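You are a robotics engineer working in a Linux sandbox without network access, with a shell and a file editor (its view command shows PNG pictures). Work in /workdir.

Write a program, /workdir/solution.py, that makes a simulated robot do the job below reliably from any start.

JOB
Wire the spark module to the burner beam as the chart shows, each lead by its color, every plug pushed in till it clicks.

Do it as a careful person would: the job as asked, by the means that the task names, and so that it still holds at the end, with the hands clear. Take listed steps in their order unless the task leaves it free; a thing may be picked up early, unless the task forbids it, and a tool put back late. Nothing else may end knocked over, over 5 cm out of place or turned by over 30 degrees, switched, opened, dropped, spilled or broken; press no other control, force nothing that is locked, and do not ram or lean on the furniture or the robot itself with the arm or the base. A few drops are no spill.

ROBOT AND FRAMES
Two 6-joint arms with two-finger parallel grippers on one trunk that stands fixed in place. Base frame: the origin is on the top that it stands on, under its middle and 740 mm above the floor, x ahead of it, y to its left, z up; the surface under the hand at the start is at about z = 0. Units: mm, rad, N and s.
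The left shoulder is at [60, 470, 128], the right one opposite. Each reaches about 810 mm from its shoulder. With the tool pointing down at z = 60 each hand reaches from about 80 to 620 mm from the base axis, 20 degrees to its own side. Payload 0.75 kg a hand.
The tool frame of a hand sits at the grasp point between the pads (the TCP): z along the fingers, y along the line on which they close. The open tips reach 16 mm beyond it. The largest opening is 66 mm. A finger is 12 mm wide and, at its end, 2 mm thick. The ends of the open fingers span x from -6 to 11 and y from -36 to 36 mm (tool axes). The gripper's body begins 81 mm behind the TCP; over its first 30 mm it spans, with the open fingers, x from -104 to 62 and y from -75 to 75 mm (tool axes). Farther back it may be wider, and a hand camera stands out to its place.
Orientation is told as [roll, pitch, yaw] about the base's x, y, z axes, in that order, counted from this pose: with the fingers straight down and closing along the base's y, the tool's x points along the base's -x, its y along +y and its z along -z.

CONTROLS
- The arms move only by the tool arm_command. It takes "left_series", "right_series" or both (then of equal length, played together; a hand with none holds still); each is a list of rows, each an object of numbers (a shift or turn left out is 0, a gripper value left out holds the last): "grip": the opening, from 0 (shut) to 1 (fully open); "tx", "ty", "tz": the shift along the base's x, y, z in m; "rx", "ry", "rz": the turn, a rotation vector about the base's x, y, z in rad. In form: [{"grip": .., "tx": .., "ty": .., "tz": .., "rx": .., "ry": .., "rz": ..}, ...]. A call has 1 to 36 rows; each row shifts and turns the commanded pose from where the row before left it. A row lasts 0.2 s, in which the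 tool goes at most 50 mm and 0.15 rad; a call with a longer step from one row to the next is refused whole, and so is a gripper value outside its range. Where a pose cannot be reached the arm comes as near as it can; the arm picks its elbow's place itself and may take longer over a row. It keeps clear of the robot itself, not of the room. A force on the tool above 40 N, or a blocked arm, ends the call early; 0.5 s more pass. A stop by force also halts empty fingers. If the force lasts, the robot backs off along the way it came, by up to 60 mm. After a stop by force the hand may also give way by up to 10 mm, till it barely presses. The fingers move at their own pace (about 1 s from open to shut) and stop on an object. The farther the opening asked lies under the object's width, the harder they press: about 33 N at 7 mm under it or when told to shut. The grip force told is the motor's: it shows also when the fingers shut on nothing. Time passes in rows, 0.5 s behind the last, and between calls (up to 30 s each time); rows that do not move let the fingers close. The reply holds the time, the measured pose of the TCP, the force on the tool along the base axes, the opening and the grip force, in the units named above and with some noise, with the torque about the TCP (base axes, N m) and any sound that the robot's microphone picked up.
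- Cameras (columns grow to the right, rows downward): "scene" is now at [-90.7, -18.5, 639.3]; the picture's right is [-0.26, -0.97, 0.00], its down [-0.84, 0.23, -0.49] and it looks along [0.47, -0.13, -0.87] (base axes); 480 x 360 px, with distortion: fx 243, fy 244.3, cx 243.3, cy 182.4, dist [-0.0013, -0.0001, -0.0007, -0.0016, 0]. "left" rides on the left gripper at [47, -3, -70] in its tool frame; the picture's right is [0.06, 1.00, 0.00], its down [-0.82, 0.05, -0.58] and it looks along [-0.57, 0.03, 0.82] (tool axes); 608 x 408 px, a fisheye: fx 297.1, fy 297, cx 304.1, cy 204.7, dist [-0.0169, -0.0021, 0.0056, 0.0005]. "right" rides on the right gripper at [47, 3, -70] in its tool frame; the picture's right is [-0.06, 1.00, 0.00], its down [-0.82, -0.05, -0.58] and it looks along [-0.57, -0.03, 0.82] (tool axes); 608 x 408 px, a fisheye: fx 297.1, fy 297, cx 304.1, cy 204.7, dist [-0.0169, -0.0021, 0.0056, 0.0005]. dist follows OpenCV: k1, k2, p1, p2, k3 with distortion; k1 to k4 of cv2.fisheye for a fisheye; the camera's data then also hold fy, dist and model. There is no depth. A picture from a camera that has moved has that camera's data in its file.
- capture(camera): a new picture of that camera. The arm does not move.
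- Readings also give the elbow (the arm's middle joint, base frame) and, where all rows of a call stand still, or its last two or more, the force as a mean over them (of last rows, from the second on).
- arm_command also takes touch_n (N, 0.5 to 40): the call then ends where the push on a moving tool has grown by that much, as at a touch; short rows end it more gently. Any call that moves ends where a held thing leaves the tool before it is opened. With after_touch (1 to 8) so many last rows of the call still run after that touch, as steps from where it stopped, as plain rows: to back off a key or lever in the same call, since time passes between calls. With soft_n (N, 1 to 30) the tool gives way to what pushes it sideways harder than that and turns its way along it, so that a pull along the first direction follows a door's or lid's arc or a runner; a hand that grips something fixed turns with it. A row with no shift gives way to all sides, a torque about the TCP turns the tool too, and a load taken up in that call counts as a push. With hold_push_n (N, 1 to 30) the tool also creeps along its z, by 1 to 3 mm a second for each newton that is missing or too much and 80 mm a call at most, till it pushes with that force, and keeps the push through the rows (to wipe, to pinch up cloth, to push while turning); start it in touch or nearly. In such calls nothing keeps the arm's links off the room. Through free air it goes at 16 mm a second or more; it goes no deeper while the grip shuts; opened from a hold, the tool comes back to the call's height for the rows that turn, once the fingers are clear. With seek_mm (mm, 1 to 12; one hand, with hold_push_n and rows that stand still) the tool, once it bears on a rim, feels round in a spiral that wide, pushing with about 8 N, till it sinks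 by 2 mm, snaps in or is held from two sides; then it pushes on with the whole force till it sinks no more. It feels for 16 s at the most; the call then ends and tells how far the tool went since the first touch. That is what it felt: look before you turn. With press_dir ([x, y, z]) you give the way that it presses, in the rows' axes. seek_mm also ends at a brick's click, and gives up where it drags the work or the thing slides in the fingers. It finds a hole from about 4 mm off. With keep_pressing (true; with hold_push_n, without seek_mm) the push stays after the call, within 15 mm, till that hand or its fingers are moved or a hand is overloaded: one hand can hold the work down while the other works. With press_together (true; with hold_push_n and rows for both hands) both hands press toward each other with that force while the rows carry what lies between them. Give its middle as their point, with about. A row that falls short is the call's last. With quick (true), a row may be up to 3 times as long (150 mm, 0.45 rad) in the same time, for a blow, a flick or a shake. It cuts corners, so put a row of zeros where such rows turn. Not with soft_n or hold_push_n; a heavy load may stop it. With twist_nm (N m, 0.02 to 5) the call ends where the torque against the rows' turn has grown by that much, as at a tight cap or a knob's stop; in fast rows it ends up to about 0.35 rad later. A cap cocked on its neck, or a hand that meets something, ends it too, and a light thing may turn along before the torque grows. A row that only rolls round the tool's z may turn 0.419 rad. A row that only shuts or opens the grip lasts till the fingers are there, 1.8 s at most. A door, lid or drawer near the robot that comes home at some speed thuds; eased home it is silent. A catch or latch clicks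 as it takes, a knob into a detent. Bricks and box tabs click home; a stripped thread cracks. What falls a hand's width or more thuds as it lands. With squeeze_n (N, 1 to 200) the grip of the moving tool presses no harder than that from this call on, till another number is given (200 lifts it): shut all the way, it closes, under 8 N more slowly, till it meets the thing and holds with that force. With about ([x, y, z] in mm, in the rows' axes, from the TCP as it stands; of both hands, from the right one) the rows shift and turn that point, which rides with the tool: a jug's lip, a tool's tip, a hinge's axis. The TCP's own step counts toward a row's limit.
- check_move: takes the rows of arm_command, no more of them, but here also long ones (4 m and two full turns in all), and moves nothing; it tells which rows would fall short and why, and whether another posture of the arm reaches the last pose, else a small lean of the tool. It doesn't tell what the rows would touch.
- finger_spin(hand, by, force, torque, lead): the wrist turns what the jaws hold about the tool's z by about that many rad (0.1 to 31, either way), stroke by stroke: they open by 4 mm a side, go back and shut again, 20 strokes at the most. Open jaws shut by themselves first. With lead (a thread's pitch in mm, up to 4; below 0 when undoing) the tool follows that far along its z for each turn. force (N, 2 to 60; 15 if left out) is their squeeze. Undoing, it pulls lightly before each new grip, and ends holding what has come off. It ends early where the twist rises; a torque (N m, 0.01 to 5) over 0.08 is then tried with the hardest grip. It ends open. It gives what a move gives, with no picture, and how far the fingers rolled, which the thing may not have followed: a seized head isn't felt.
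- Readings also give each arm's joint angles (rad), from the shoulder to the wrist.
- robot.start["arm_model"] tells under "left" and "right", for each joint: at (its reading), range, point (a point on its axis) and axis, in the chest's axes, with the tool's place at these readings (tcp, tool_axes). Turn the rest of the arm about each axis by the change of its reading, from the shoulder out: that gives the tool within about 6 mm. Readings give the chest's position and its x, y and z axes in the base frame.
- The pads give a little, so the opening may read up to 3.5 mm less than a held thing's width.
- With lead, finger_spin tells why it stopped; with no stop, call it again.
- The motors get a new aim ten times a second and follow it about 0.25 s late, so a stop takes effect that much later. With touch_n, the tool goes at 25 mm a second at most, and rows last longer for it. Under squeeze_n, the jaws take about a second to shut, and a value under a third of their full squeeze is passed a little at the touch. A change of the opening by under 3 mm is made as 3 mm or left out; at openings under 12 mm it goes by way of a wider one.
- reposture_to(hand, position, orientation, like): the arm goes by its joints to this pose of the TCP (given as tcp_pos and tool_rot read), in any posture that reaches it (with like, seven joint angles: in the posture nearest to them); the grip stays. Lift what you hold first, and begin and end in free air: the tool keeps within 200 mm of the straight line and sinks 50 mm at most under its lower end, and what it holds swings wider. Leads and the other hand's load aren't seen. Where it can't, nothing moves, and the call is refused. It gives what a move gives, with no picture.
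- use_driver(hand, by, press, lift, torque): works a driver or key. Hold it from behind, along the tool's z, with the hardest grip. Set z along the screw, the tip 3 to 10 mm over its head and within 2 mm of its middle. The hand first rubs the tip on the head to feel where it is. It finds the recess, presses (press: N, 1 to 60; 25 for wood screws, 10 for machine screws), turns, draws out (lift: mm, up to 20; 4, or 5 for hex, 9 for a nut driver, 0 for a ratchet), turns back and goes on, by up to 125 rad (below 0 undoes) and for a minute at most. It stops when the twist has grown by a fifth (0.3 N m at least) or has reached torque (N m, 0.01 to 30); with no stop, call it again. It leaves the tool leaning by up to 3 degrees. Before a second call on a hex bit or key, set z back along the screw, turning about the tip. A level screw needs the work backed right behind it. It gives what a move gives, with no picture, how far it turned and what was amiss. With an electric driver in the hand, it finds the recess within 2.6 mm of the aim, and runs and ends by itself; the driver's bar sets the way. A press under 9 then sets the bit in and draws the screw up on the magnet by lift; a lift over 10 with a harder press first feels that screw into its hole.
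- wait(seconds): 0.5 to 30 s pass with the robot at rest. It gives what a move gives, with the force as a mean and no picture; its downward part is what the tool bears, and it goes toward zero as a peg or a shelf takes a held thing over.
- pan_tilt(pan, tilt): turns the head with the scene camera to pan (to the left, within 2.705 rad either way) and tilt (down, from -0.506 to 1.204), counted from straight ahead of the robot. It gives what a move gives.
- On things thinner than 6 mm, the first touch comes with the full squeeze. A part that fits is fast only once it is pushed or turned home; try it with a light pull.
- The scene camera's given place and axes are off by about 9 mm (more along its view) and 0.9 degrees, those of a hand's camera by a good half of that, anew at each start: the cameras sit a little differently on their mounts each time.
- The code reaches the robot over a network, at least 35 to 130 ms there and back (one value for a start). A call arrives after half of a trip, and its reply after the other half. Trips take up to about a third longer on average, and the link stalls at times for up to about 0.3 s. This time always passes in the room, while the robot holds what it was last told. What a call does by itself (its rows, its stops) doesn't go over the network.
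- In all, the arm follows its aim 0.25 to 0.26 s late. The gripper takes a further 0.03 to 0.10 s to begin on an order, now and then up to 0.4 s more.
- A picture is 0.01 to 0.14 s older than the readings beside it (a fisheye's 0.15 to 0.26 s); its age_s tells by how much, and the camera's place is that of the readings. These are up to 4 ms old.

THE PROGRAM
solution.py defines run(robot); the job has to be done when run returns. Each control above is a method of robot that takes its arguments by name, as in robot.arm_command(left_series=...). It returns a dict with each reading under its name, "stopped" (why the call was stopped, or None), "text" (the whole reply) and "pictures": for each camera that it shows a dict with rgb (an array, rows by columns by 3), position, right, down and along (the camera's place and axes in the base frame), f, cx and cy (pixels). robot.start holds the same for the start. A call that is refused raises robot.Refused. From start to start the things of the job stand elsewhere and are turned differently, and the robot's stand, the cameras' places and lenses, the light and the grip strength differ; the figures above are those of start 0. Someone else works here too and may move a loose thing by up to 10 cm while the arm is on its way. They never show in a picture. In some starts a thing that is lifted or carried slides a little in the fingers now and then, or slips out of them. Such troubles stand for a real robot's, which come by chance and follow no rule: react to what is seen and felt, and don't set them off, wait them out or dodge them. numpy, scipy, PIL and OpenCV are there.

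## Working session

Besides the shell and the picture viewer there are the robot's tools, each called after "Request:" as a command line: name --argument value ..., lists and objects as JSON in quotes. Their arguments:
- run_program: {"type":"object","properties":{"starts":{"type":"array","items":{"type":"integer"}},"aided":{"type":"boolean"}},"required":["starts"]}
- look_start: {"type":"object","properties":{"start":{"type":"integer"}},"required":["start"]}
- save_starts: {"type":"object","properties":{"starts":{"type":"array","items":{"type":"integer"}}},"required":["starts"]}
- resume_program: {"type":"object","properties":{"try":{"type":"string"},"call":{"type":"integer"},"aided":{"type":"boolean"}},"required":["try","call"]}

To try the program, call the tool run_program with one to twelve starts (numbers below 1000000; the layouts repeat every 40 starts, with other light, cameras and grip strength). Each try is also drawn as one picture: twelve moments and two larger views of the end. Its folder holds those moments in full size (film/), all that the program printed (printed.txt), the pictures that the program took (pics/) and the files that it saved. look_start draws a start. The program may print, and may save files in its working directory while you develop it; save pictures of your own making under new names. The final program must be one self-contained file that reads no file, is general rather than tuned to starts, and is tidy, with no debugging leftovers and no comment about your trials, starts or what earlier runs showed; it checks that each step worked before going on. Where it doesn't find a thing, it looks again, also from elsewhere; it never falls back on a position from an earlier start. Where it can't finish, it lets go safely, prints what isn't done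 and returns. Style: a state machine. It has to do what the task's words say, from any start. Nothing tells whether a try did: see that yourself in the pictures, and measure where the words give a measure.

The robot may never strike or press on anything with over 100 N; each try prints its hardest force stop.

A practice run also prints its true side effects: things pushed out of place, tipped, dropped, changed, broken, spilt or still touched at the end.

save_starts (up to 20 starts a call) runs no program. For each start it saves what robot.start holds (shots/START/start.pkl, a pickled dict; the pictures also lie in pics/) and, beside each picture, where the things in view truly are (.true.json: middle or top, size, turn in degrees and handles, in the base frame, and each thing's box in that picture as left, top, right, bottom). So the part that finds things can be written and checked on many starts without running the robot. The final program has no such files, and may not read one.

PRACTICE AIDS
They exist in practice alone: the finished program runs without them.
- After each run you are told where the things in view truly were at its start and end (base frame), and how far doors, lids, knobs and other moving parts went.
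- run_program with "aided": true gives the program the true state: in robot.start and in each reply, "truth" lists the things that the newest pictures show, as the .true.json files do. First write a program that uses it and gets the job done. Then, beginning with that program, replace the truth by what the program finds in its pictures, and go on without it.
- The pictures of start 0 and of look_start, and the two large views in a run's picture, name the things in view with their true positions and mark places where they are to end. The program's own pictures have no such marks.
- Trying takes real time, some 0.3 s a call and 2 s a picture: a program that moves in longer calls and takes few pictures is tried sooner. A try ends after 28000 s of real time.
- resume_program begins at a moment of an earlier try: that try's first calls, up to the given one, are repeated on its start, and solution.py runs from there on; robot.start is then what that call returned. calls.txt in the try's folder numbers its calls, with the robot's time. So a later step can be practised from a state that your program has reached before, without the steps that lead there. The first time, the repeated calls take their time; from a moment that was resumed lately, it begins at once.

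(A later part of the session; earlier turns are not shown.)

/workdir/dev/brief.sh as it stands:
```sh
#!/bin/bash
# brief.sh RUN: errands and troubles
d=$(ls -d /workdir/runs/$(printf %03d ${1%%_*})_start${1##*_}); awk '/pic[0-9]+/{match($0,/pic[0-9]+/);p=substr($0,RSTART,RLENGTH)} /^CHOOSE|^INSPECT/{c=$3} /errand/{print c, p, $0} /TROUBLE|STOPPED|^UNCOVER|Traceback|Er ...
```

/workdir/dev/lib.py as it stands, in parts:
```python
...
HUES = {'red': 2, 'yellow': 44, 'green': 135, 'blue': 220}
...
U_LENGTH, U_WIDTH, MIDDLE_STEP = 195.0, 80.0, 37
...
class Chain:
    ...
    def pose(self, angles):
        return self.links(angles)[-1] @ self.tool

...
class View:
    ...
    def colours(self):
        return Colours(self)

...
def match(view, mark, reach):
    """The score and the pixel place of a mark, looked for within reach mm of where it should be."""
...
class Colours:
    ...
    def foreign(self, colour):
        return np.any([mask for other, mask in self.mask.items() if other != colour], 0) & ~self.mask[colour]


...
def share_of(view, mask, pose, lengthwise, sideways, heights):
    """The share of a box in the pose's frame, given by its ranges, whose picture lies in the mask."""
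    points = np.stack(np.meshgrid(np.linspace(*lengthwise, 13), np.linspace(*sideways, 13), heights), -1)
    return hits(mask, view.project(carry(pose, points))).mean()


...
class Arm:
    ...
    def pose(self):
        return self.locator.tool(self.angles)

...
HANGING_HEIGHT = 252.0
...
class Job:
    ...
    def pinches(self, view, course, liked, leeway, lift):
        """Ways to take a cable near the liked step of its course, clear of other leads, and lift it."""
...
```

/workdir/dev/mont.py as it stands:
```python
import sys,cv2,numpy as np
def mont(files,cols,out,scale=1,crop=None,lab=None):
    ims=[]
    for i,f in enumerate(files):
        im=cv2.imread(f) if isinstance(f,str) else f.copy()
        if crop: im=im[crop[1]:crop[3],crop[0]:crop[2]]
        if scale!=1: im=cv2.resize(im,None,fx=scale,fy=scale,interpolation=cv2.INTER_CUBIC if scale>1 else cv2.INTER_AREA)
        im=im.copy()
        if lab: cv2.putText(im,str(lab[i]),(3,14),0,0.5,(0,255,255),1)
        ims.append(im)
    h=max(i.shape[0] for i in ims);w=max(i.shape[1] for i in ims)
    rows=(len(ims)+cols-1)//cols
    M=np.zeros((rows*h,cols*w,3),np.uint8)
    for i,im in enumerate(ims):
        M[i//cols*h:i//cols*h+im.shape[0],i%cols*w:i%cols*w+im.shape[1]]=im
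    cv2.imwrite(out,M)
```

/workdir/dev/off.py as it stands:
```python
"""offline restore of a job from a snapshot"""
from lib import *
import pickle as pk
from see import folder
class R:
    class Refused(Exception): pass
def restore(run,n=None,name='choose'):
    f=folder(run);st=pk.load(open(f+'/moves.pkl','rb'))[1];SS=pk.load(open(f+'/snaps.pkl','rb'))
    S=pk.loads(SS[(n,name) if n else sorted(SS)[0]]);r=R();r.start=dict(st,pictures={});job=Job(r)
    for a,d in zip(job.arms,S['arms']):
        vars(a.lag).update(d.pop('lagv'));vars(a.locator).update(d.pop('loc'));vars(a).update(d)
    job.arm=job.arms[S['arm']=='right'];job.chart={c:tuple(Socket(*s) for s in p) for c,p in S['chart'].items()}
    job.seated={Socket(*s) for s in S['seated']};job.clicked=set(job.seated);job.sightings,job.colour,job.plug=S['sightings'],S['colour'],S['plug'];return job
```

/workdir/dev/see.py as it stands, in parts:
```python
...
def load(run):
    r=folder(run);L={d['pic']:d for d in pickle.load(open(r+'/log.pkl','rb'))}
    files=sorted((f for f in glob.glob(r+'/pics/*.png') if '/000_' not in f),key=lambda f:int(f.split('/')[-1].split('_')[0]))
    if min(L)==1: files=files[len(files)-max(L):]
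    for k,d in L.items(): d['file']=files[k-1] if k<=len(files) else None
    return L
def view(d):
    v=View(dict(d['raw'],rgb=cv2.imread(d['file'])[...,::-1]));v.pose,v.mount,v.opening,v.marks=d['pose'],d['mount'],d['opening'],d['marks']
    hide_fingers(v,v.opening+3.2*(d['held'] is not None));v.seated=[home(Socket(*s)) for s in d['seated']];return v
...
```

View /workdir/v/a.png

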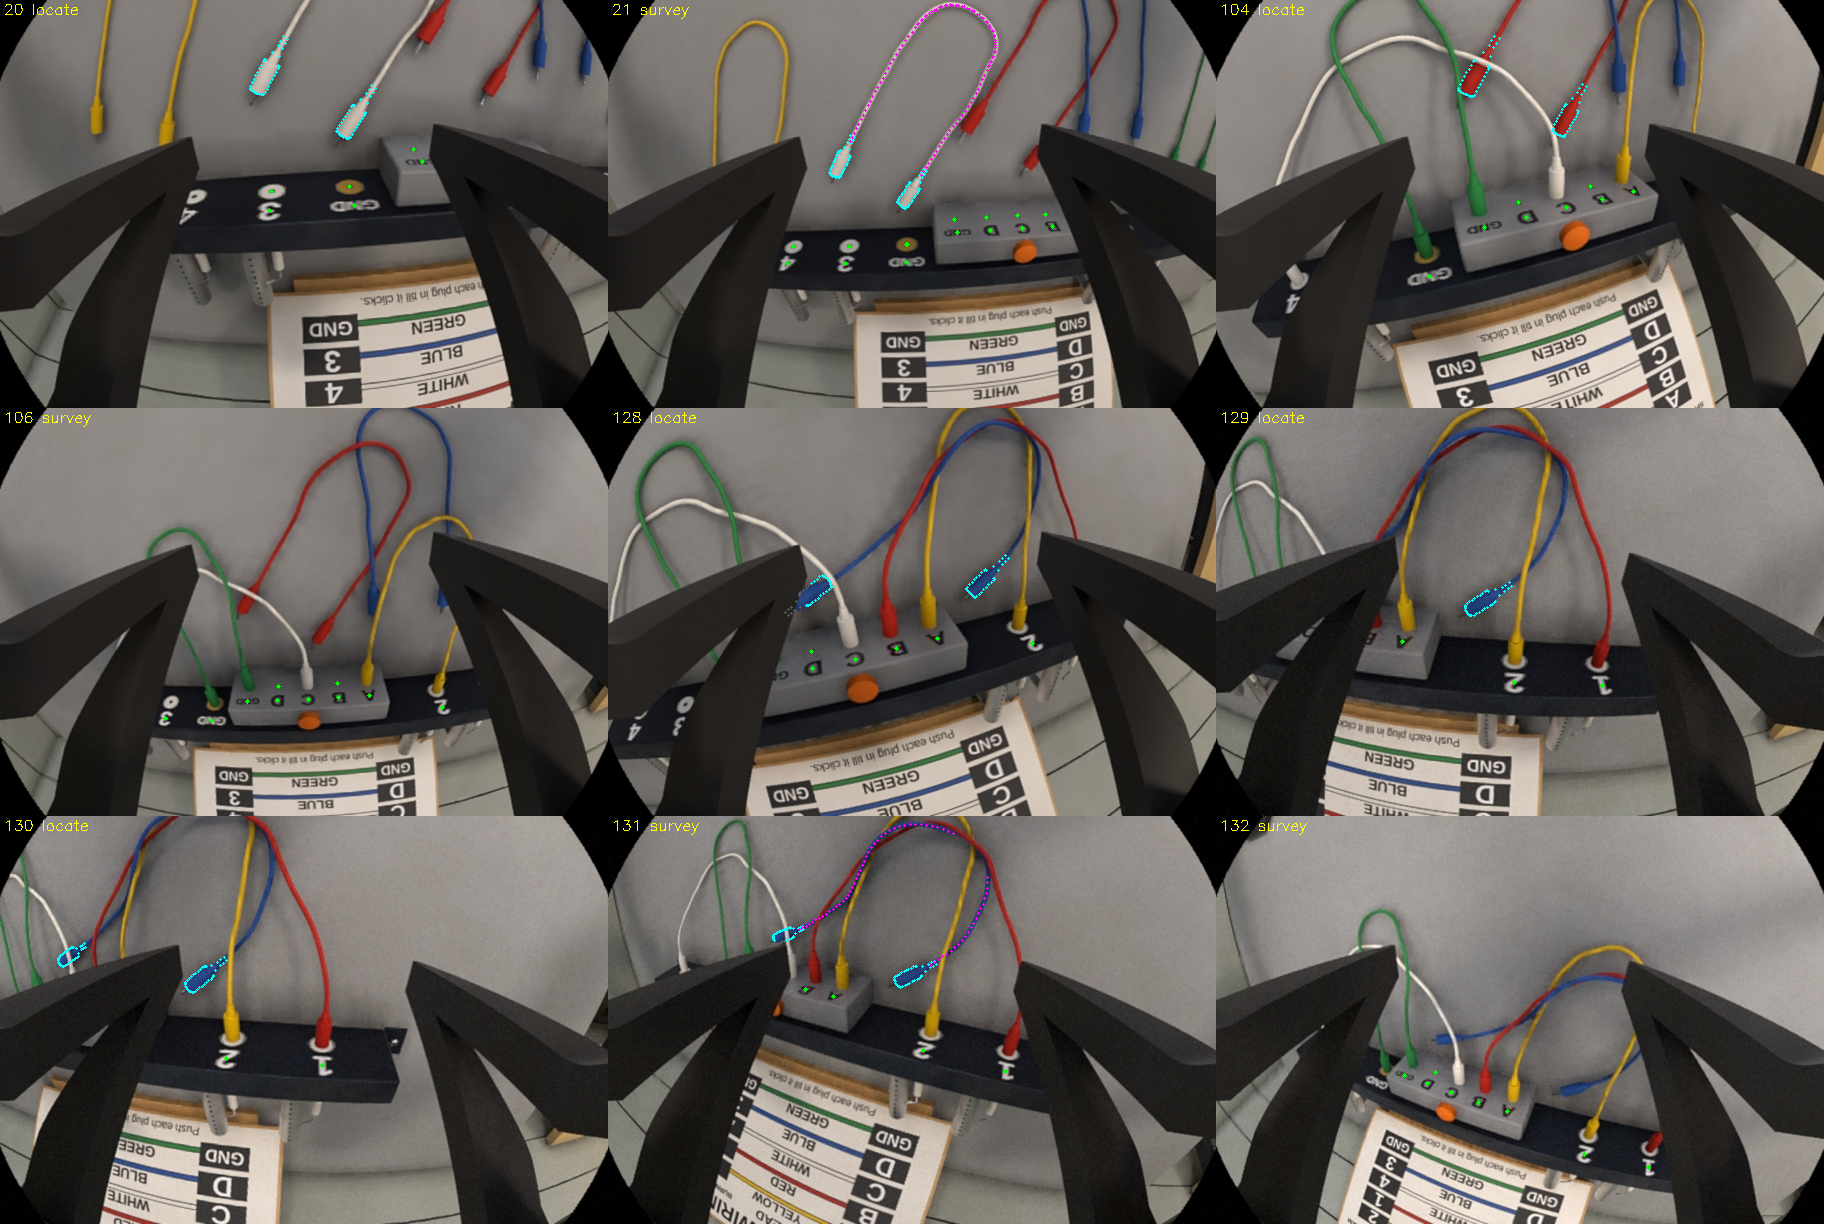

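```bash
cd /workdir && python3 - <<'E'
import glob,re
for f in sorted(glob.glob('runs/02[0123]_*/trace.txt'),key=lambda f:int(f.split('start')[1].split('/')[0])%40):
    n=int(f.split('start')[1].split('/')[0]);out=[];cur=None
    for l in open(f):
        m=re.match(r'([A-Z_]+) (\w+) #(\d+)',l)
        if m:
            if m[1]=='SURVEY': cur=[m[2][0],set()];out.append(cur)
            elif m[1] in('SHIFT','UNCOVER','LAY_DOWN','RELEASE','RECOVER','RESEAT'): out.append({'SHIFT':'S','UNCOVER':'U','LAY_DOWN':'L','RELEASE':'+','RECOVER':'!','RESEAT':'R'}[m[1]])
        m=re.match(r'\s+across \w+ (\{.*\})',l)
        if m: cur[1]|={c[0] for c in eval(m[1])}
    s='';last=None
    for o in out:
        if isinstance(o,str): s+=o
        else:
            s+=(' '+o[0] if o[0]!=last else '')+('<'+''.join(sorted(o[1]))+'>' if o[1] else '');last=o[0]
    print(n%40,n,s[:110])
E
```

```text
0 40  r++ wU<y>S++ b<r>S++ yS++ gSL++
1 81  w<y> r++ b<r>SL++ g<r>S++ y+U+ w<bg>S++
2 122  r++ w<y> b<r>S++ gS++ y<w><w>S+U!+ w<bg>S++
3 163  r++ wU++ b<r>S++ gS++ yS++
4 204  r<b> w<y> b++ rS++ y<w> gS++ w<gy>S!<gy>S+U!U!+ yS++
5 245  r<b> w++ b++ r++ yS++ gSL++
6 286  r++ w++ b<r>S++ yS++ gS++
7 327  w++ r<bw> b++ r<bw>SL++ y<w>S!U!++ gSL++
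8 368  w++ b<r> r++ b<r>S++ g<r>S++ ySL++
9 409  r++ w++ b<r>S++ yS++ gS++
10 450  w++ r<w>S++ b<r>S++ g<r>SU+!UUU+ ySL++
11 491  r<b> wS++ bS+UUU+ r++ yS++ gS++
12 52  r++ w++ b<r>S++ y<w>S++ g<r>S++
12 12  r++ w++ b<r>S++ y<w>S!<w>SL++ g<r>SS!++
13 13  r++ w<y> bS++ g<r>S++ ySUL++ w<bg>S!++
13 133  r++ w<y> bS++ g<r>S++ ySL++ wU!U!++
14 14  r++ w++ b<r>S++ yS++ gS!LL++
14 214  r++ w++ b<r>S!++ yS++ gS!LLL++
15 15  rS++ w++ b<gr> g<r>S++ b<r>S++ yS++
15 695  rS++ w++ b<gr> gS++ b<r>S++ yS++
16 296  r++ w++ b<r>S++ ySUL+L+ gSL++
16 16  r+!+ w++ b<r>S++ y!LL++ gSL++
17 17  r++ w<y> b++ ySL+U+ w<b>S++ gS++
18 378  r++ w<y> b<r>S!++ g<r>S++ y<w>S++ w<bg>S++
18 18  r++ w<y> b<r>S++ g<r>S++ y<w><w>S++ w<bg>S!<bg>S!<bg>S!<bg>S!<bg>++
19 19  r++ w++ b<r>S++ yS++ gS++
20 20  r<b> w<b> b<w> yS+U+ gSL++ r<bg>S++ w<b>S<b>S++ b++
20 460  r<b> w+U!+ b<w>S++ r<bw>S++ yS++ gS++
21 21  w<y> r<w> b++ y<w> gS++ w<bgy>S+UL+ r<bwy>S++ yS++
21 501  w<y> r<w> b++ y<w> gS++ w<bgy>S+UL+ r!L!<bgw>S++ yS++
22 22  r<w> w++ r<w>S++ b<r>S++ yS++ gS++
23 23  r++ w++ b<gr> y<w>S++ g<by><by>SU++ b<r>S++
23 543  r++ w++ b<gr> y<w>S++ g<br><br>S<b>SU!UUUU! b<y>S++ gUUL++
24 24  r++ w++ b<r>S++ yS++ gS++
25 25  r++ w++ b<gr> gS++ b<r>S++ yS++
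25 585  r++ w++ b<gr> gS!UL++ b<r>S++ yS++
26 626  r++ w++ b<r>S++ y<bw>S+L+ gS++
27 667  r<b> wU++ b<r> gSL++ ySL++ r<b>S++ b<ry>S!<ry>S!<r>S!<r>S!U!U<r>S!<r>U<y>U!<r>U!<r>U!<ry>U!<r>U<r>U!<r>U!<r>U
```

```bash
cd /workdir && for r in 214 378; do grep -B7 -A1 'STOPPED' runs/023_start$r/trace.txt | grep -v TROUBLE | sed 's/  */ /g; s/(the readings.*//; s/ T\[.*//' | cut -c1-150; done; grep -B8 'STOPPED' runs/023_start501/trace.txt | sed 's/  */ /g' | cut -c1-170; dev/brief.sh 23_543 | grep -v HEARD | tail -22 | cut -c1-120
```

```text
 #171 l mv [-265.5 111.2 17. ] err [ 0.8 -0.8 1.1] rot [-0.4 -0.1 0.2] F [ 2.6 -0.1 9.4] w 26.4 st 0.18
 #172 l mv [-265.5 111.2 15.5] err [ 0.8 -0.8 2.6] rot [-0.4 -0. 0.3] F [-1.4 1.9 11.2] w 26.0 st 0.18
 #173 l mv [-264.7 110.4 18.1] err [ 0. 0. -0.1] rot [ 0. -0. 0.] F [ 1.9 -2.7 -0.3] w 26.0 st 0.18
 #174 grip 0 -> 2.2
 #175 pic61 l marks 0 jump [0. 0. 0.] cpu 0.1
 #176 l mv [-265.3 111.1 268.5] err [-0.6 1.4 0.3] rot [-0. -0.1 -0.2] F [ 0.3 -0.8 -6.5] w 2.2 st 0.00
 #178 l mv [-389.6 66.1 18.5] err [3.5 0.5 0.6] rot [-0. 0. 0.8] F [ 7.7 2.5 17.9] w 2.2 st 0.18
 STOPPED stopped in row 1 (left hand): the force on the tool passed its limit at 40 N 
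--
SHIFT green #316 sim 596 real 1312
 #317 l mv [-345.8 229.5 61.2] err [-0.1 1. -2.4] rot [ 0.2 0.3 -0.1] F [-0.4 -1. 5.7] w 26.0 st 0.00
 #318 pic104 l marks 0 jump [0. 0. 0.] cpu 0.1
 cable green [-346.3 228.6 2. ] y122.0 r0.0 d [0. 1. 0.]
 #319 l mv [-346.6 229. 20.2] err [-0.9 -0.3 -0. ] rot [ 0. 0.2 -0.3] F [ 1.4 -0.4 5.3] w 26.0 st 0.19
 #320 l mv [-346.6 229. 18.2] err [-0.1 0.9 -0.6] rot [ 0.1 -0.2 0.3] F [-0.9 1.1 3.7] w 26.0 st 0.23
 #321 l mv [-346.6 229. 16.7] err [-0.2 0.7 0.9] rot [0.2 0.3 0.5] F [-5.1 11.4 6.3] w 26.4 st 0.21
 STOPPED stopped in row 2 (left hand): the force on the tool passed its limit at 45 N 
 #111 r mv [-237.7 84.6 17. ] err [1.4 0.5 3.1] rot [ 0.2 0. -0.4] F [-3.1 -9.5 4.7] w 26.1 st 0.00
 #112 r mv [-237.7 84.6 15.5] err [1.1 0.9 4.4] rot [ 0.8 -0.1 0. ] F [ 4.8 2.1 14.1] w 25.8 st 0.00
 #113 r mv [-236.6 85.4 19.9] err [ 0.1 -0.2 0.2] rot [-0. -0.1 -0. ] F [1.8 2.9 1.7] w 25.8 st 0.00
 #114 grip 0 -> 2.2
 #115 pic41 r marks 0 jump [0. 0. 0.] cpu 0.1
 #116 r mv [-236.7 84.7 268.5] err [-2. 0.7 -4.9] rot [-0.6 0. 0.4] F [ -8.6 -14.2 -8.1] w 2.2 st 0.04
 #117 r mv [-389.6 -86.2 18.5] err [5. 0.2 1.6] rot [ 0.3 0.1 -0.5] F [ 4.9 -4.8 15.6] w 2.1 st 0.86
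 STOPPED stopped in row 1 (right hand): the force on the tool passed its limit at 43 N 
 #318 pic108 r marks 1 jump [ 0.2 -0.2 -0.5] cpu 0.4
 refit red [-70.9 -62.3 7.5] y3.6 r-2.0 d [-0.4 -0. -0. ] T[421.0, -112.0, 7.0] y4 r0 T[435.0, -191.0, 7.0] y4 r0
GRASP red #318 sim 609 real 1354
 #319 grip 0 -> 11.5
LAY_DOWN red #319 sim 611 real 1357
 #320 r mv [-109.8 50.8 63.5] err [ 24.6 -24.3 -6.3] rot [-2.4 -0.5 -3.2] F [ 7.4 -13. 2.1] w 11.7 st 0.00
 #321 r mv [-109.8 50.8 20. ] err [ 28.1 -21.7 5.6] rot [-1.7 -1.7 -2.5] F [ 10.3 -11.1 9.5] w 11.7 st 0.00
 #322 grip 24.0 -> 25.4
 STOPPED stopped in row 3 (right hand): the held thing left the tool; the commanded pose is now the measured one
#276 pic92 errand left 0.5 False [-274.1 240.6 4.3] y11.8 -> None [-250. 91.5 6.5] y0.0 roll 0.00
 pic93 UNCOVER green #284 sim 570 real 1280
 pic95 TROUBLE the fingers have not closed on the green cable alone
#297 pic98 errand left 0.5 False [-274.4 237.6 3.2] y4.8 r-0.0 -> None [-250. 91.6 6.5] y0.0 roll 0.00
 pic99 UNCOVER green #305 sim 604 real 1347
#321 pic105 errand left 0.5 False [-301.1 267.4 5.1] y8.1 -> None [-250. 91.6 6.5] y0.0 roll 0.00
 pic106 UNCOVER green #329 sim 641 real 1406
#345 pic112 errand left 0.5 False [-326.6 271.8 4.9] y-11.5 -> None [-250. 91.6 6.5] y0.0 roll 0.00
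 pic113 UNCOVER green #353 sim 679 real 1488
#368 pic119 errand left 0.5 False [-357.6 316.9 4.6] y2.1 r-0.0 -> None [-270. 231.6 6.5] y74.5 roll 0.00
 pic120 UNCOVER green #376 sim 714 real 1555
 pic121 TROUBLE the left arm cannot reach there
#382 pic128 errand haul blue right 0.2 False 37 [-272.7 15.7 2. ] y-12.2 -> [-230. -49.8 6.5] y22.9
#409 pic132 errand right 0.5 False [-210. -55.7 5.6] y15.8 r-0.0 -> ('beam', '3') [ 19.2 -185. 32. ] y0.0 roll 0.00
#438 pic140 errand right 0.5 False [-272.8 -11.4 5.8] y105.3 r-0.0 -> ('module', 'D') [-12.8 -34. 32. ] y0.0 roll 0.00
#463 pic150 errand left 0.5 False [-366.1 302.3 4.5] y-8.9 -> None [-250. 91.3 6.5] y0.0 roll 0.00
 pic151 UNCOVER green #472 sim 897 real 1863
#487 pic157 errand left 0.5 False [-411.8 295.9 4.2] y-7.3 -> None [-250. 91.3 6.5] y0.0 roll 0.00
 pic158 UNCOVER green #495 sim 935 real 1906
#510 pic164 errand left 0.5 False [-460.5 296.1 5.8] y22.0 -> None [-250. 91.3 6.5] y0.0 roll 0.00
#527 pic171 errand right 0.5 False [-249.5 94.5 5.2] y-14.9 r-0.0 -> ('beam', 'GND') [ 19.2 -120. 32. ] y0.0 roll 0.00
#560 pic187 errand right 0.5 False [-288.3 102.2 2.7] y135.2 r-0.0 -> ('module', 'GND') [-12.8 -68. 32. ] y0.0 roll 0.00
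```

```bash
cd /workdir/dev && python3 see.py 23_543 84,88,92,93,99,106,113,151,158 3 0.8
```

```text
(no output)
```

View /workdir/v/a.png

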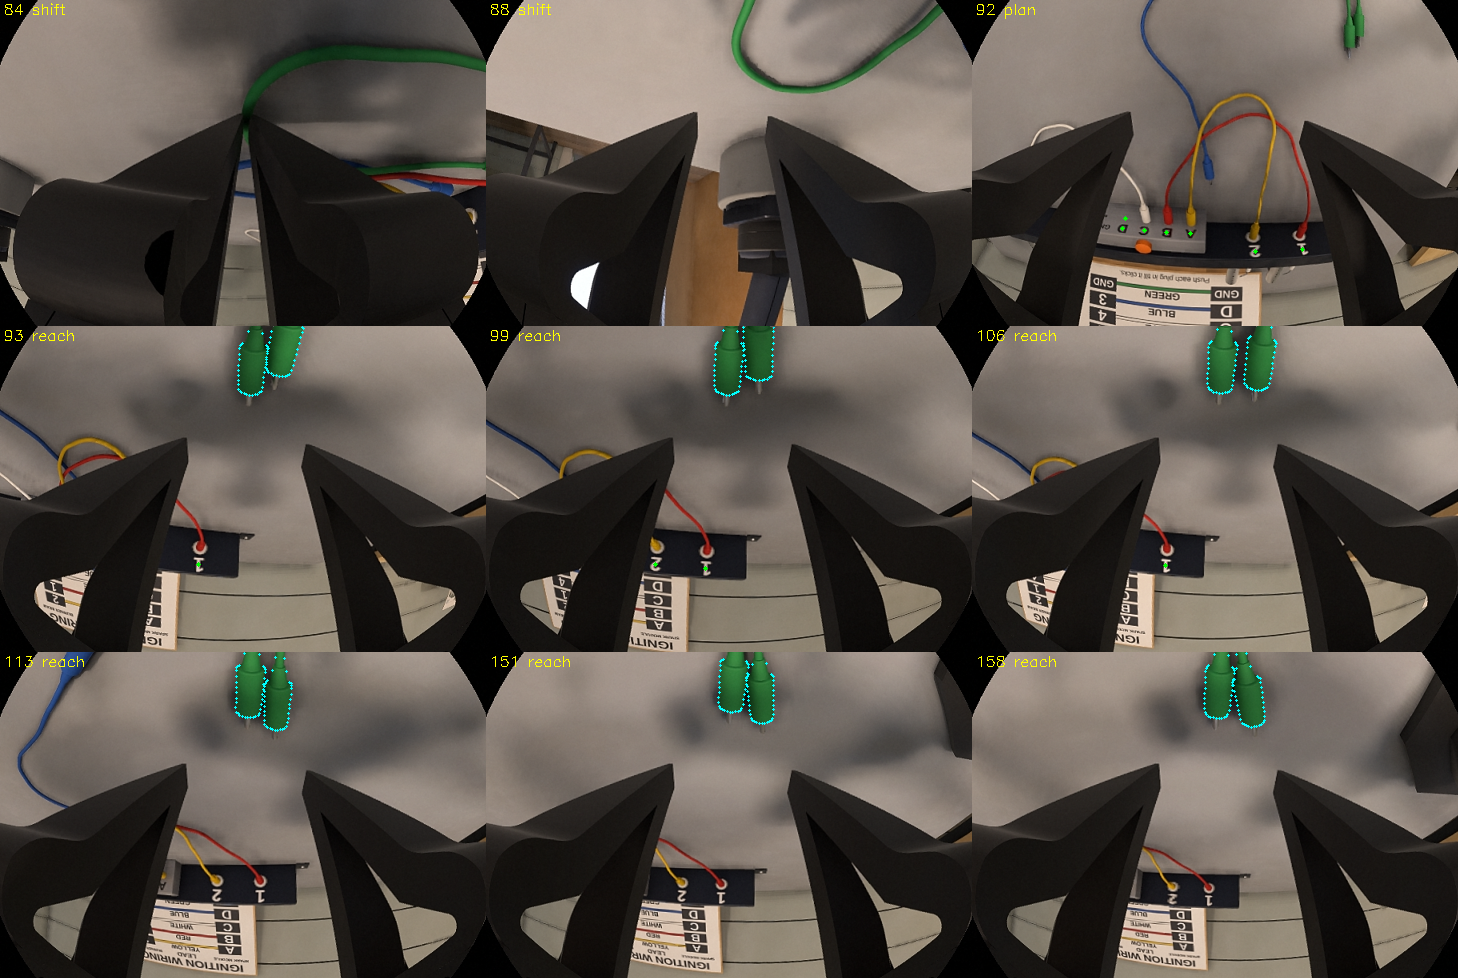

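```bash
cd /workdir/dev && python3 see.py 23_543 85,87,89,94,95,100,101,102,107,108,109,114,115,116,153,154 4 0.6; sed -n '/pic85 /,/pic117 /p' ../runs/023_start543/trace.txt | grep -E 'grip 0|errand haul|cable g' | sed 's/  */ /g' | cut -c1-120
```

```text
 errand haul green left 0.55 True 31 [-398.1 149.6 2. ] y29.1 r0.0 -> [-270. 231.5 6.5] y0.0 r0.0
 cable green [-398.2 149.7 2. ] y42.8 r0.0 d [0. 0.1 0. ]
 #270 grip 0 -> 2.2
 cable green [-315.5 240.1 5.6] y20.1 r0.0 d [-0. 7.9 0. ]
 #295 grip 0 -> 4.6
 cable green [-344.4 230.6 2. ] y15.2 r0.0 d [0. 6.8 0. ]
 #317 grip 0 -> 2.9
 cable green [-396.8 239.7 2. ] y21.3 r0.0 d [0. 0.2 0. ]
 #341 grip 0 -> 2.9
 cable green [-365.2 284.2 4.6] y-4.3 r0.0 d [0. 6.3 0. ]
 #364 grip 0 -> 4.4
```

View /workdir/v/a.png

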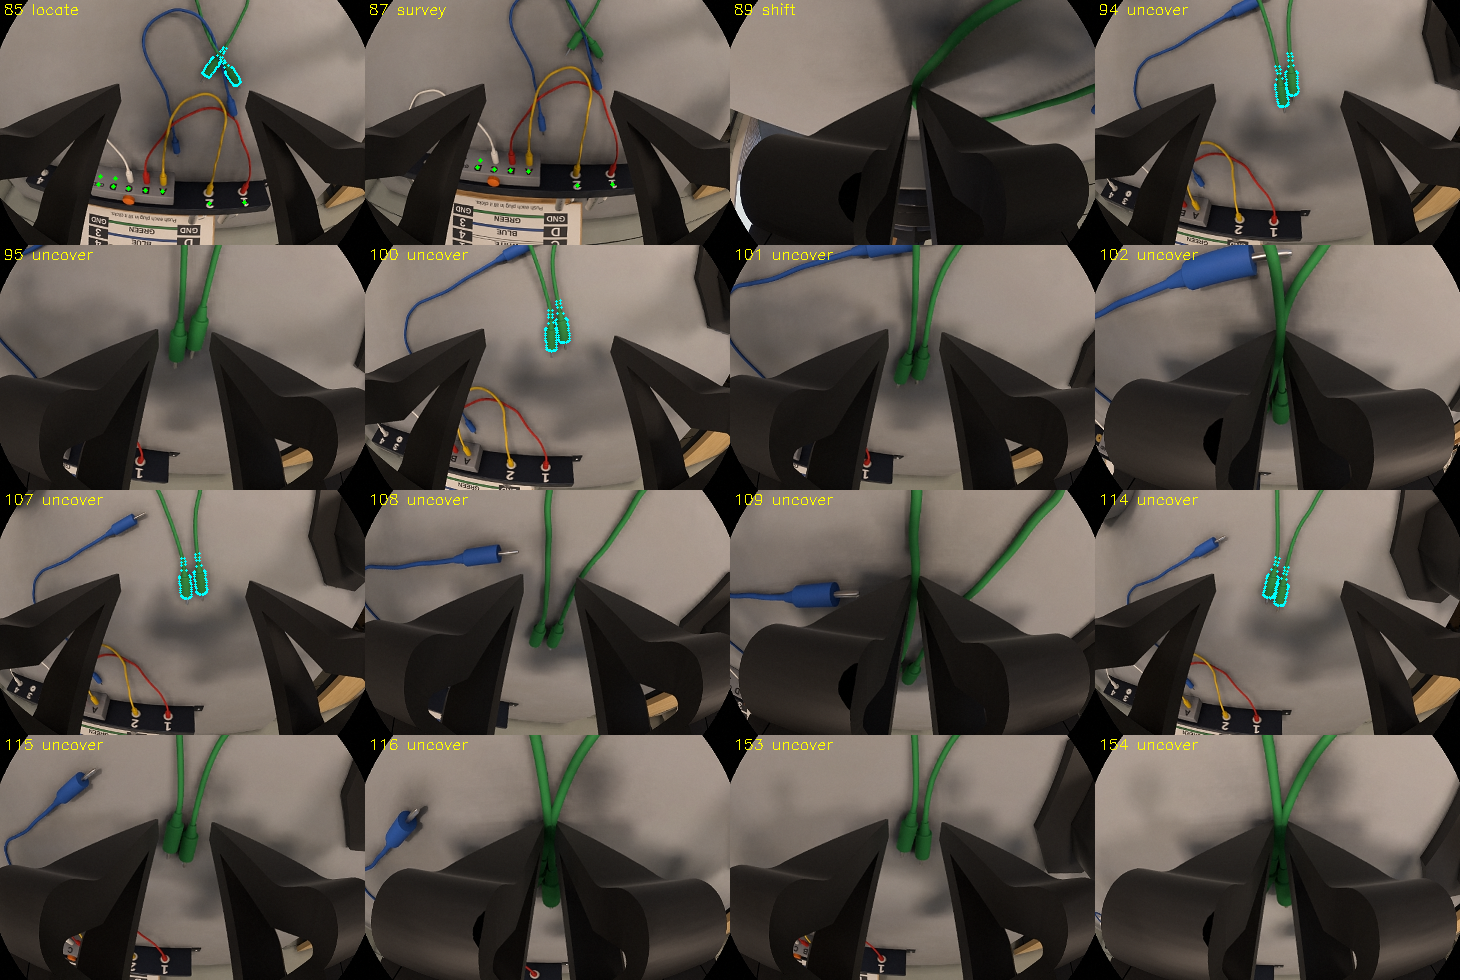

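```bash
cd /workdir && python3 - <<'E'
import glob,re,numpy as np,collections
seqs=[]
for f in sorted(glob.glob('runs/02[123]_*/trace.txt')):
    cur=None
    for l in open(f):
        if re.match(r'\s+cable \w+ \[',l): cur=[];continue
        if cur is None: continue
        m=re.search(r' mv \[(.*?)\] err \[(.*?)\] rot \[.*?\] F \[(.*?)\]',l)
        if m: cur.append([np.array(m[i].split(),float) for i in (1,2,3)]);continue
        m=re.search(r'grip 0 -> ([\d.]+)',l)
        seqs.append((f.split('/')[1],cur,float(m[1]) if m else -1));cur=None
print(len(seqs))
lat=np.array([np.hypot(*s[1][min(1,len(s[1])-1)][1][:2]) for s in seqs if s[1]]);print('lateral err',np.percentile(lat,[50,90,99,100]).round(1))
C=collections.defaultdict(list)
for n,c,w in seqs:
    if not c: continue
    z0=c[0][0][2];c=[s for i,s in enumerate(c) if i<4 and abs(s[0][2]-(z0-(0,2,3.5,5)[i]))<0.15]
    z=[s[0][2]+s[1][2] for s in c]
    for i in range(1,len(c)):
        drop=z[i-1]-z[i]
        if i+1<len(c): C['stuck' if drop<0.4 else 'free'].append((z[i]-z[i+1],c[i+1][2][2],z[i]-z0+4))
    C['final'].append((z[-1]-z0+4,c[-1][2][2],w))
for k,v in C.items(): v=np.array(v);print(k,len(v),[np.percentile(v[:,j],[1,10,50,90,99]).round(1).tolist() for j in range(3)])
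print([(n[4:],round(c[-1][0][2]+c[-1][1][2]-c[0][0][2]+4,1),w) for n,c,w in seqs if c and not 0.8<w<4.5])
E
```

```text
175
lateral err [0.7 1.7 2.7 3.2]
final 175 [[-1.9, -0.6, 1.3, 5.3, 6.1], [-1.0, 4.1, 11.6, 18.7, 22.3], [-0.3, 1.8, 2.4, 3.1, 4.4]]
free 186 [[-2.0, -0.0, 0.5, 1.8, 2.9], [-4.2, -0.4, 7.6, 16.2, 20.3], [-1.0, 0.4, 1.5, 2.4, 3.3]]
stuck 35 [[-0.2, -0.1, 0.2, 3.2, 4.0], [-1.8, 4.1, 11.8, 18.9, 21.1], [0.6, 0.9, 1.8, 3.8, 4.3]]
[('start14', np.float64(7.9), 0.0), ('start122', np.float64(-1.4), 0.0), ('start327', np.float64(1.0), -1), ('start214', np.float64(1.4), -1), ('start543', np.float64(-0.8), 4.6), ('start667', np.float64(1.5), 0.3), ('start667', np.float64(-0.6), 0.0), ('start667', np.float64(1.2), 0.0), ('start667', np.float64(1.4), 0.0), ('start667', np.float64(2.9), 0.0)]
```

```bash
cd /workdir/dev && python3 see.py 23_667 133,134,138,139,143,144,151,152,156,157,166,167,182,183,190,191 4 0.6; sed -n '/pic133 /,/pic192 /p' ../runs/023_start667/trace.txt | grep -E 'grip 0|cable b' | sed 's/  */ /g' | cut -c1-70 | tr '\n' ';'
```

```text
 cable blue [-163.1 129.7 2. ] y-97.1 r0.0 d [0. 0.6 0. ]; #411 grip 0 -> 2.0; cable blue [-157.4 150.7 2. ] y-112.3 r0.0 d [0. 0.5 0. ]; #428 grip 0 -> 3.1; cable blue [-153.8 151.1 2. ] y-117.4 r0.0 d [0. 2.6 0. ]; #446 grip 0 -> 2.7; cable blue [-169.7 122. 2. ] y-77.9 r0.0 d [ 0. 11.3 0. ]; #474 grip 0 -> 2.4; cable blue [-73.4 56. 7.8] y-38.9 r0.0 d [ 0. -4.9 0. ]; #494 grip 0 -> 3.1; cable blue [-96.5 78.7 2. ] y-32.0 r0.0 d [0. 0.2 0. ]; #513 grip 0 -> 2.7; cable blue [-158.2 202.3 2. ] y16.9 r0.0 d [-0. -5.8 0. ]; #531 grip 0 -> 2.6; cable blue [-133.9 101.6 2. ] y-30.9 r0.0 d [0. 1. 0.]; #549 grip 0 -> 3.2; cable blue [-111.5 78.6 2. ] y-47.4 r0.0 d [ 0. -0.4 0. ]; #582 grip 0 -> 2.9; cable blue [-42.8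 181.3 2. ] y-17.9 r0.0 d [ 0. -1. 0.]; #606 grip 0 -> 1.7;
```

View /workdir/v/a.png

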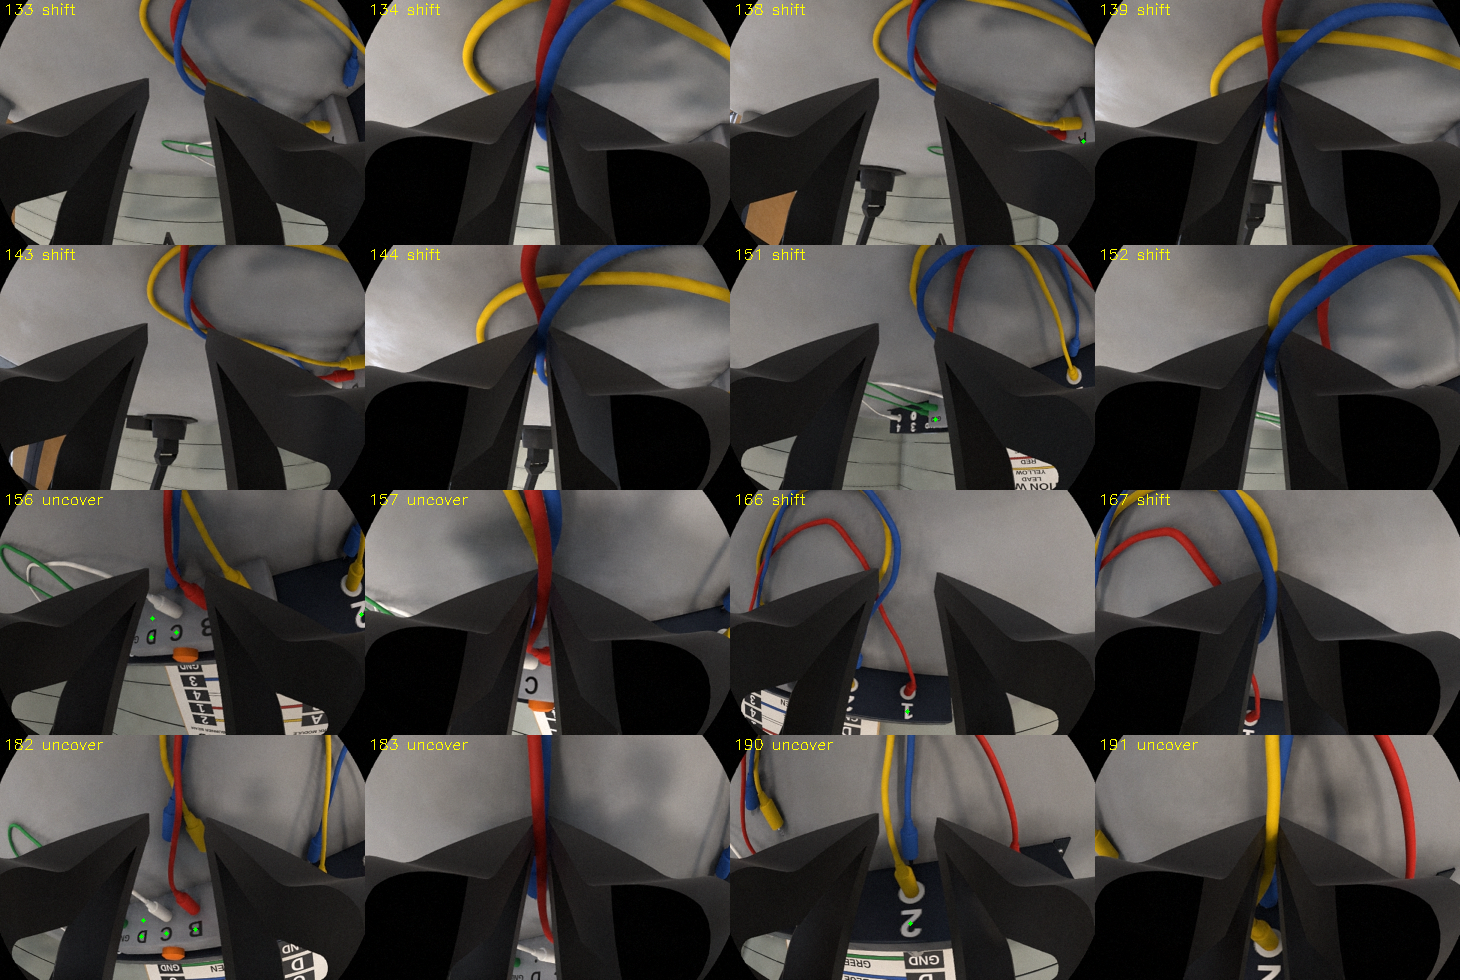

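```bash
cd /workdir/dev && cat > h5.py <<'E'
from off import *
from see import load,view
L=load('23_667');job=restore('23_667',390);d=L[131];v=view(d);job.colour='blue'
for course in d['courses']:
    print(len(course))
    opts=job.pinches(v,course,MIDDLE_STEP,36,HANGING_HEIGHT)
    for step in range(1,len(course),2):
        o=[c for c,p in opts if p.step==step];sp=course[step]
        print(step,sp[:2,3].round(),[round(share_of(v,v.colours.foreign('blue'),sp,(-14,14),(-s,s),[0]),2) for s in (10,17,25)],round(min(o),1) if o else None,end=' | ')
E
python3 h5.py | sed 's/np.float64//g'; cat > h4.py <<'E'
from see import *
import os,re
rows=[]
for f in sorted(glob.glob('/workdir/runs/02[0123]_start*')):
    r=os.path.basename(f);r=f"{int(r[:3])}_{r.split('start')[1]}"
    for k,d in load(r).items():
        if d['state'] not in('shift','uncover') or d['opening']>5 or not d['file']: continue
        v=view(d);tool=v.pose@inv(v.mount)
        out=[]
        for box in (((8,20),(-2.5,2.5)),((-6,14),(-3,3))):
            s={c:share_of(v,v.colours.mask[c],tool,*box,[13]) for c in HUES};o=max((c for c in s if c!=d['colour']),key=s.get);out.append((s.get(d['colour'],0),o[0],s[o]))
        if max(o[2] for o in out)>0.02: print(r,k,d['colour'],d['opening'],*[f'{a:.2f}/{b}{c:.2f}' for a,b,c in out],end=' | ')
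E
python3 h4.py
```

```text
22
1 [-35. 156.] [(0.16), (0.14), (0.12)] None | 3 [-42. 163.] [(0.23), (0.18), (0.13)] 9.4 | 5 [-49. 170.] [(0.21), (0.16), (0.11)] 8.6 | 7 [-57. 176.] [(0.13), (0.14), (0.09)] 7.0 | 9 [-65. 181.] [(0.05), (0.13), (0.11)] 5.9 | 11 [-74. 185.] [(0.0), (0.11), (0.09)] 4.8 | 13 [-84. 188.] [(0.0), (0.07), (0.1)] 4.2 | 15 [-94. 191.] [(0.0), (0.08), (0.15)] 4.6 | 17 [-103.  193.] [(0.07), (0.12), (0.19)] 5.8 | 19 [-113.  193.] [(0.14), (0.17), (0.18)] 6.7 | 21 [-123.  192.] [(0.21), (0.17), (0.17)] 7.2 | 44
1 [-50.   3.] [(0.04), (0.08), (0.11)] None | 3 [-55.  12.] [(0.14), (0.15), (0.14)] None | 5 [-60.  20.] [(0.24), (0.17), (0.11)] None | 7 [-64.  29.] [(0.25), (0.16), (0.11)] None | 9 [-70.  37.] [(0.22), (0.15), (0.17)] 8.9 | 11 [-76.  45.] [(0.2), (0.24), (0.2)] 9.4 | 13 [-82.  54.] [(0.22), (0.28), (0.22)] 10.1 | 15 [-89.  60.] [(0.31), (0.3), (0.2)] 10.6 | 17 [-98.  65.] [(0.41), (0.32), (0.2)] 11.6 | 19 [-107.   69.] [(0.48), (0.28), (0.2)] 11.7 | 21 [-116.   73.] [(0.39), (0.2), (0.16)] 9.4 | 23 [-126.   77.] [(0.26), (0.14), (0.12)] 6.8 | 25 [-135.   81.] [(0.17), (0.09), (0.06)] 4.7 | 27 [-143.   86.] [(0.16), (0.08), (0.06)] 4.5 | 29 [-150.   93.] [(0.24), (0.14), (0.11)] 6.0 | 31 [-156.  101.] [(0.32), (0.2), (0.17)] 7.6 | 33 [-161.  110.] [(0.24), (0.22), (0.21)] 7.2 | 35 [-163.  120.] [(0.15), (0.15), (0.15)] 4.8 | 37 [-164.  130.] [(0.07), (0.04), (0.05)] 1.6 | 39 [-163.  140.] [(0.11), (0.07), (0.05)] 2.6 | 41 [-161.  149.] [(0.18), (0.12), (0.14)] 4.9 | 43 [-158.  159.] [(0.28), (0.23), (0.18)] 7.6 | 22_204 112 white 2.7 0.00/r0.00 0.00/y0.02 | 22_204 117 white 3.3 0.00/y0.65 0.00/y0.67 | 22_491 48 blue 1.9 0.46/r0.28 0.33/r0.00 | 23_460 33 white 3.1 0.00/b0.11 0.00/b0.11 | 23_501 114 red 2.1 0.51/y0.21 0.27/y0.00 | 23_667 134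 blue 2.0 0.46/r0.46 0.49/r0.18 | 23_667 139 blue 3.1 0.37/r0.46 0.34/r0.07 | 23_667 144 blue 2.7 0.49/r0.30 0.34/r0.05 | 23_667 152 blue 2.4 0.02/y0.77 0.45/y0.23 | 23_667 157 blue 3.1 0.00/r0.93 0.00/r0.79 | 23_667 162 blue 2.7 0.49/r0.45 0.14/r0.67 | 23_667 167 blue 2.6 0.20/y0.54 0.63/y0.13 | 23_667 172 blue 3.2 0.73/y0.06 0.44/y0.01 | 23_667 183 blue 2.9 0.25/r0.54 0.05/r0.71 | 23_667 191 blue 1.7 0.00/y0.98 0.00/y0.86 | 23_667 198 blue 3.2 0.37/y0.55 0.31/y0.55 | 23_667 217 blue 3.1 0.20/r0.70 0.06/r0.71 | 23_667 224 blue 3.6 0.41/r0.50 0.23/r0.55 | 23_667 231 blue 2.9 0.46/r0.44 0.14/r0.54 | 
```

```bash
cd /workdir && sed -n '/pic245 /,/pic246 /p' runs/023_start667/trace.txt | sed 's/  */ /g; s/(the readings.*//; s/ T\[.*//' | grep -v TROUBLE | cut -c1-150; grep -n -A12 '^77[5-9]\|^78[0-4]' runs/023_start667/calls.txt | head -12 | cut -c1-200; cd dev; python3 see.py 23_460 32,33 2 0.7; cp ../v/a.png ../v/b.png; python3 see.py 23_501 105,106,109,110,113,114,163,165 4 0.7
```

```text
 #778 pic245 l marks 1 jump [ 0. 0. -0.] cpu 0.3
 refit blue [-48.9 185.9 6.8] y-19.3 r-10.0 d [0.1 0. 0.5]
GRASP blue #778 sim 1448 real 2452
 #779 grip 0 -> 11.6
LAY_DOWN blue #779 sim 1450 real 2454
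 STOPPED stopped in row 10 (left hand): the force on the tool passed its limit at 40 N 
RECOVER blue #780 sim 1453 real 2459
 #781 l mv [-79.1 204.3 74.4] err [ 0.7 -1.5 -0.1] rot [-0.5 -0. -0.2] F [ 8.9 -4.6 -3.2] w 11.7 st 0.00
 STOPPED stopped in row 3 (left hand): the force on the tool passed its limit at 47 N 
RECOVER blue #782 sim 1455 real 2464
 #783 l mv [-91.5 208.7 74.2] err [ 0.4 -0.3 -0.8] rot [-0.1 0.4 0.2] F [ 5.8 0.8 -5.2] w 11.7 st 0.00
 HEARD pop
 STOPPED stopped in row 3 (left hand): the force on the tool passed its limit at 49 N 
RECOVER blue #784 sim 1457 real 2468
 #785 l mv [-104.5 213.2 70.9] err [ 1. -0.2 0.1] rot [-0. -0. -0.] F [-6. 6.3 1.1] w 11.6 st 0.00
 #786 l mv [-138.5 213.4 62.7] err [ 2.5 0.3 -7.7] rot [ 0.4 0.2 -0. ] F [1.6 0.1 4.6] w 11.6 st 0.00
 #787 l mv [-138.5 213.4 19.2] err [-0.5 -1.2 2.7] rot [-0.1 0. 0.1] F [ 0.7 -0.6 7.1] w 11.6 st 0.00
 #788 grip 24.0 -> 23.5
 #789 l mv [-138.5 213.4 67.7] err [-0.4 -0.7 0.4] rot [0.2 0.1 0.1] F [ 1. 0.3 -8. ] w 23.6 st 0.00
CHOOSE blue #789 sim 1464 real 2480
LOCATE blue #789 sim 1464 real 2480
 #790 l mv [-180.7 192.1 180. ] err [ 0.3 -0.5 -2.9] rot [ 0.5 0.3 -0.1] F [-6. 7.9 -4.8] w 66.0 st 0.00
 #791 pic246 l marks 3 jump [-0.1 0.2 0.5] cpu 0.5
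775:775 1446.3 s arm_command
776:776 1446.3 s capture
777:777 1448.0 s arm_command
778:778 1448.1 s capture
779:779 1450.2 s arm_command
780:780 1452.7 s arm_command
781:781 1453.7 s arm_command
782:782 1454.9 s arm_command
783:783 1455.9 s arm_command
784:784 1457.0 s arm_command
785-785 1458.0 s arm_command
786-786 1459.5 s arm_command
```

View /workdir/v/a.png

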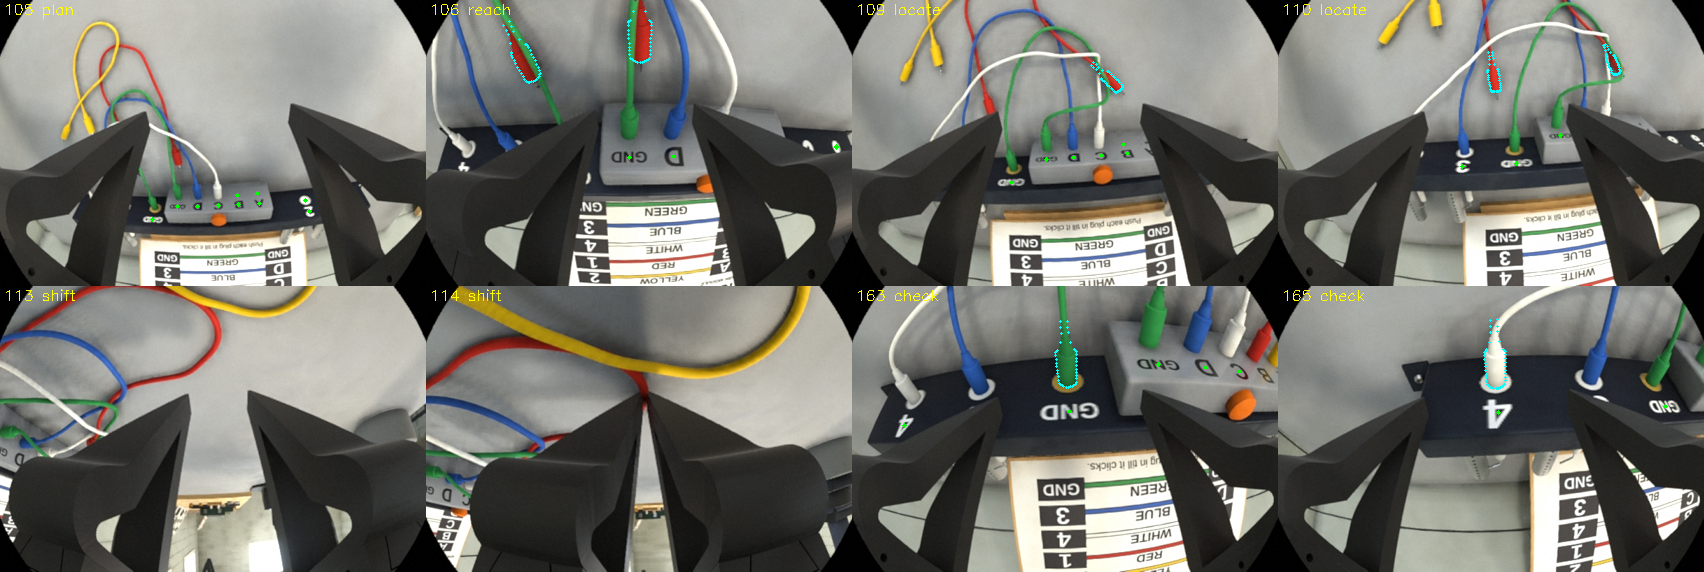

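```bash
cd /workdir/dev && sed -n '/pic99 /,/pic105 /p' ../runs/023_start501/trace.txt | grep -E 'across|^SURVEY|pic' | sed 's/  */ /g' | cut -c1-60 | tr '\n' ';'; python3 see.py 23_501 102,104 2 1.3
```

```text
 #298 pic99 r marks 3 jump [-0.1 0.7 0.4] cpu 0.7; #300 pic100 r marks 4 jump [-0.5 -0.1 -0.2] cpu 1.0;SURVEY red #300 sim 575 real 1263; #302 pic101 r marks 6 jump [ 0.2 0.5 -0.3] cpu 1.3; across red set() steps 7; across red set() steps 0; #306 pic102 r marks 4 jump [-0.8 -0.3 0.6] cpu 1.1; #308 pic103 r marks 3 jump [0.2 0.4 0.2] cpu 0.8;SURVEY red #308 sim 589 real 1299; #310 pic104 r marks 6 jump [ 0.4 0.7 -0.1] cpu 1.2; across red set() steps 8; across red set() steps 0; #312 pic105 r marks 11 jump [-0.1 0.1 -1. ] cpu 1.1;
```

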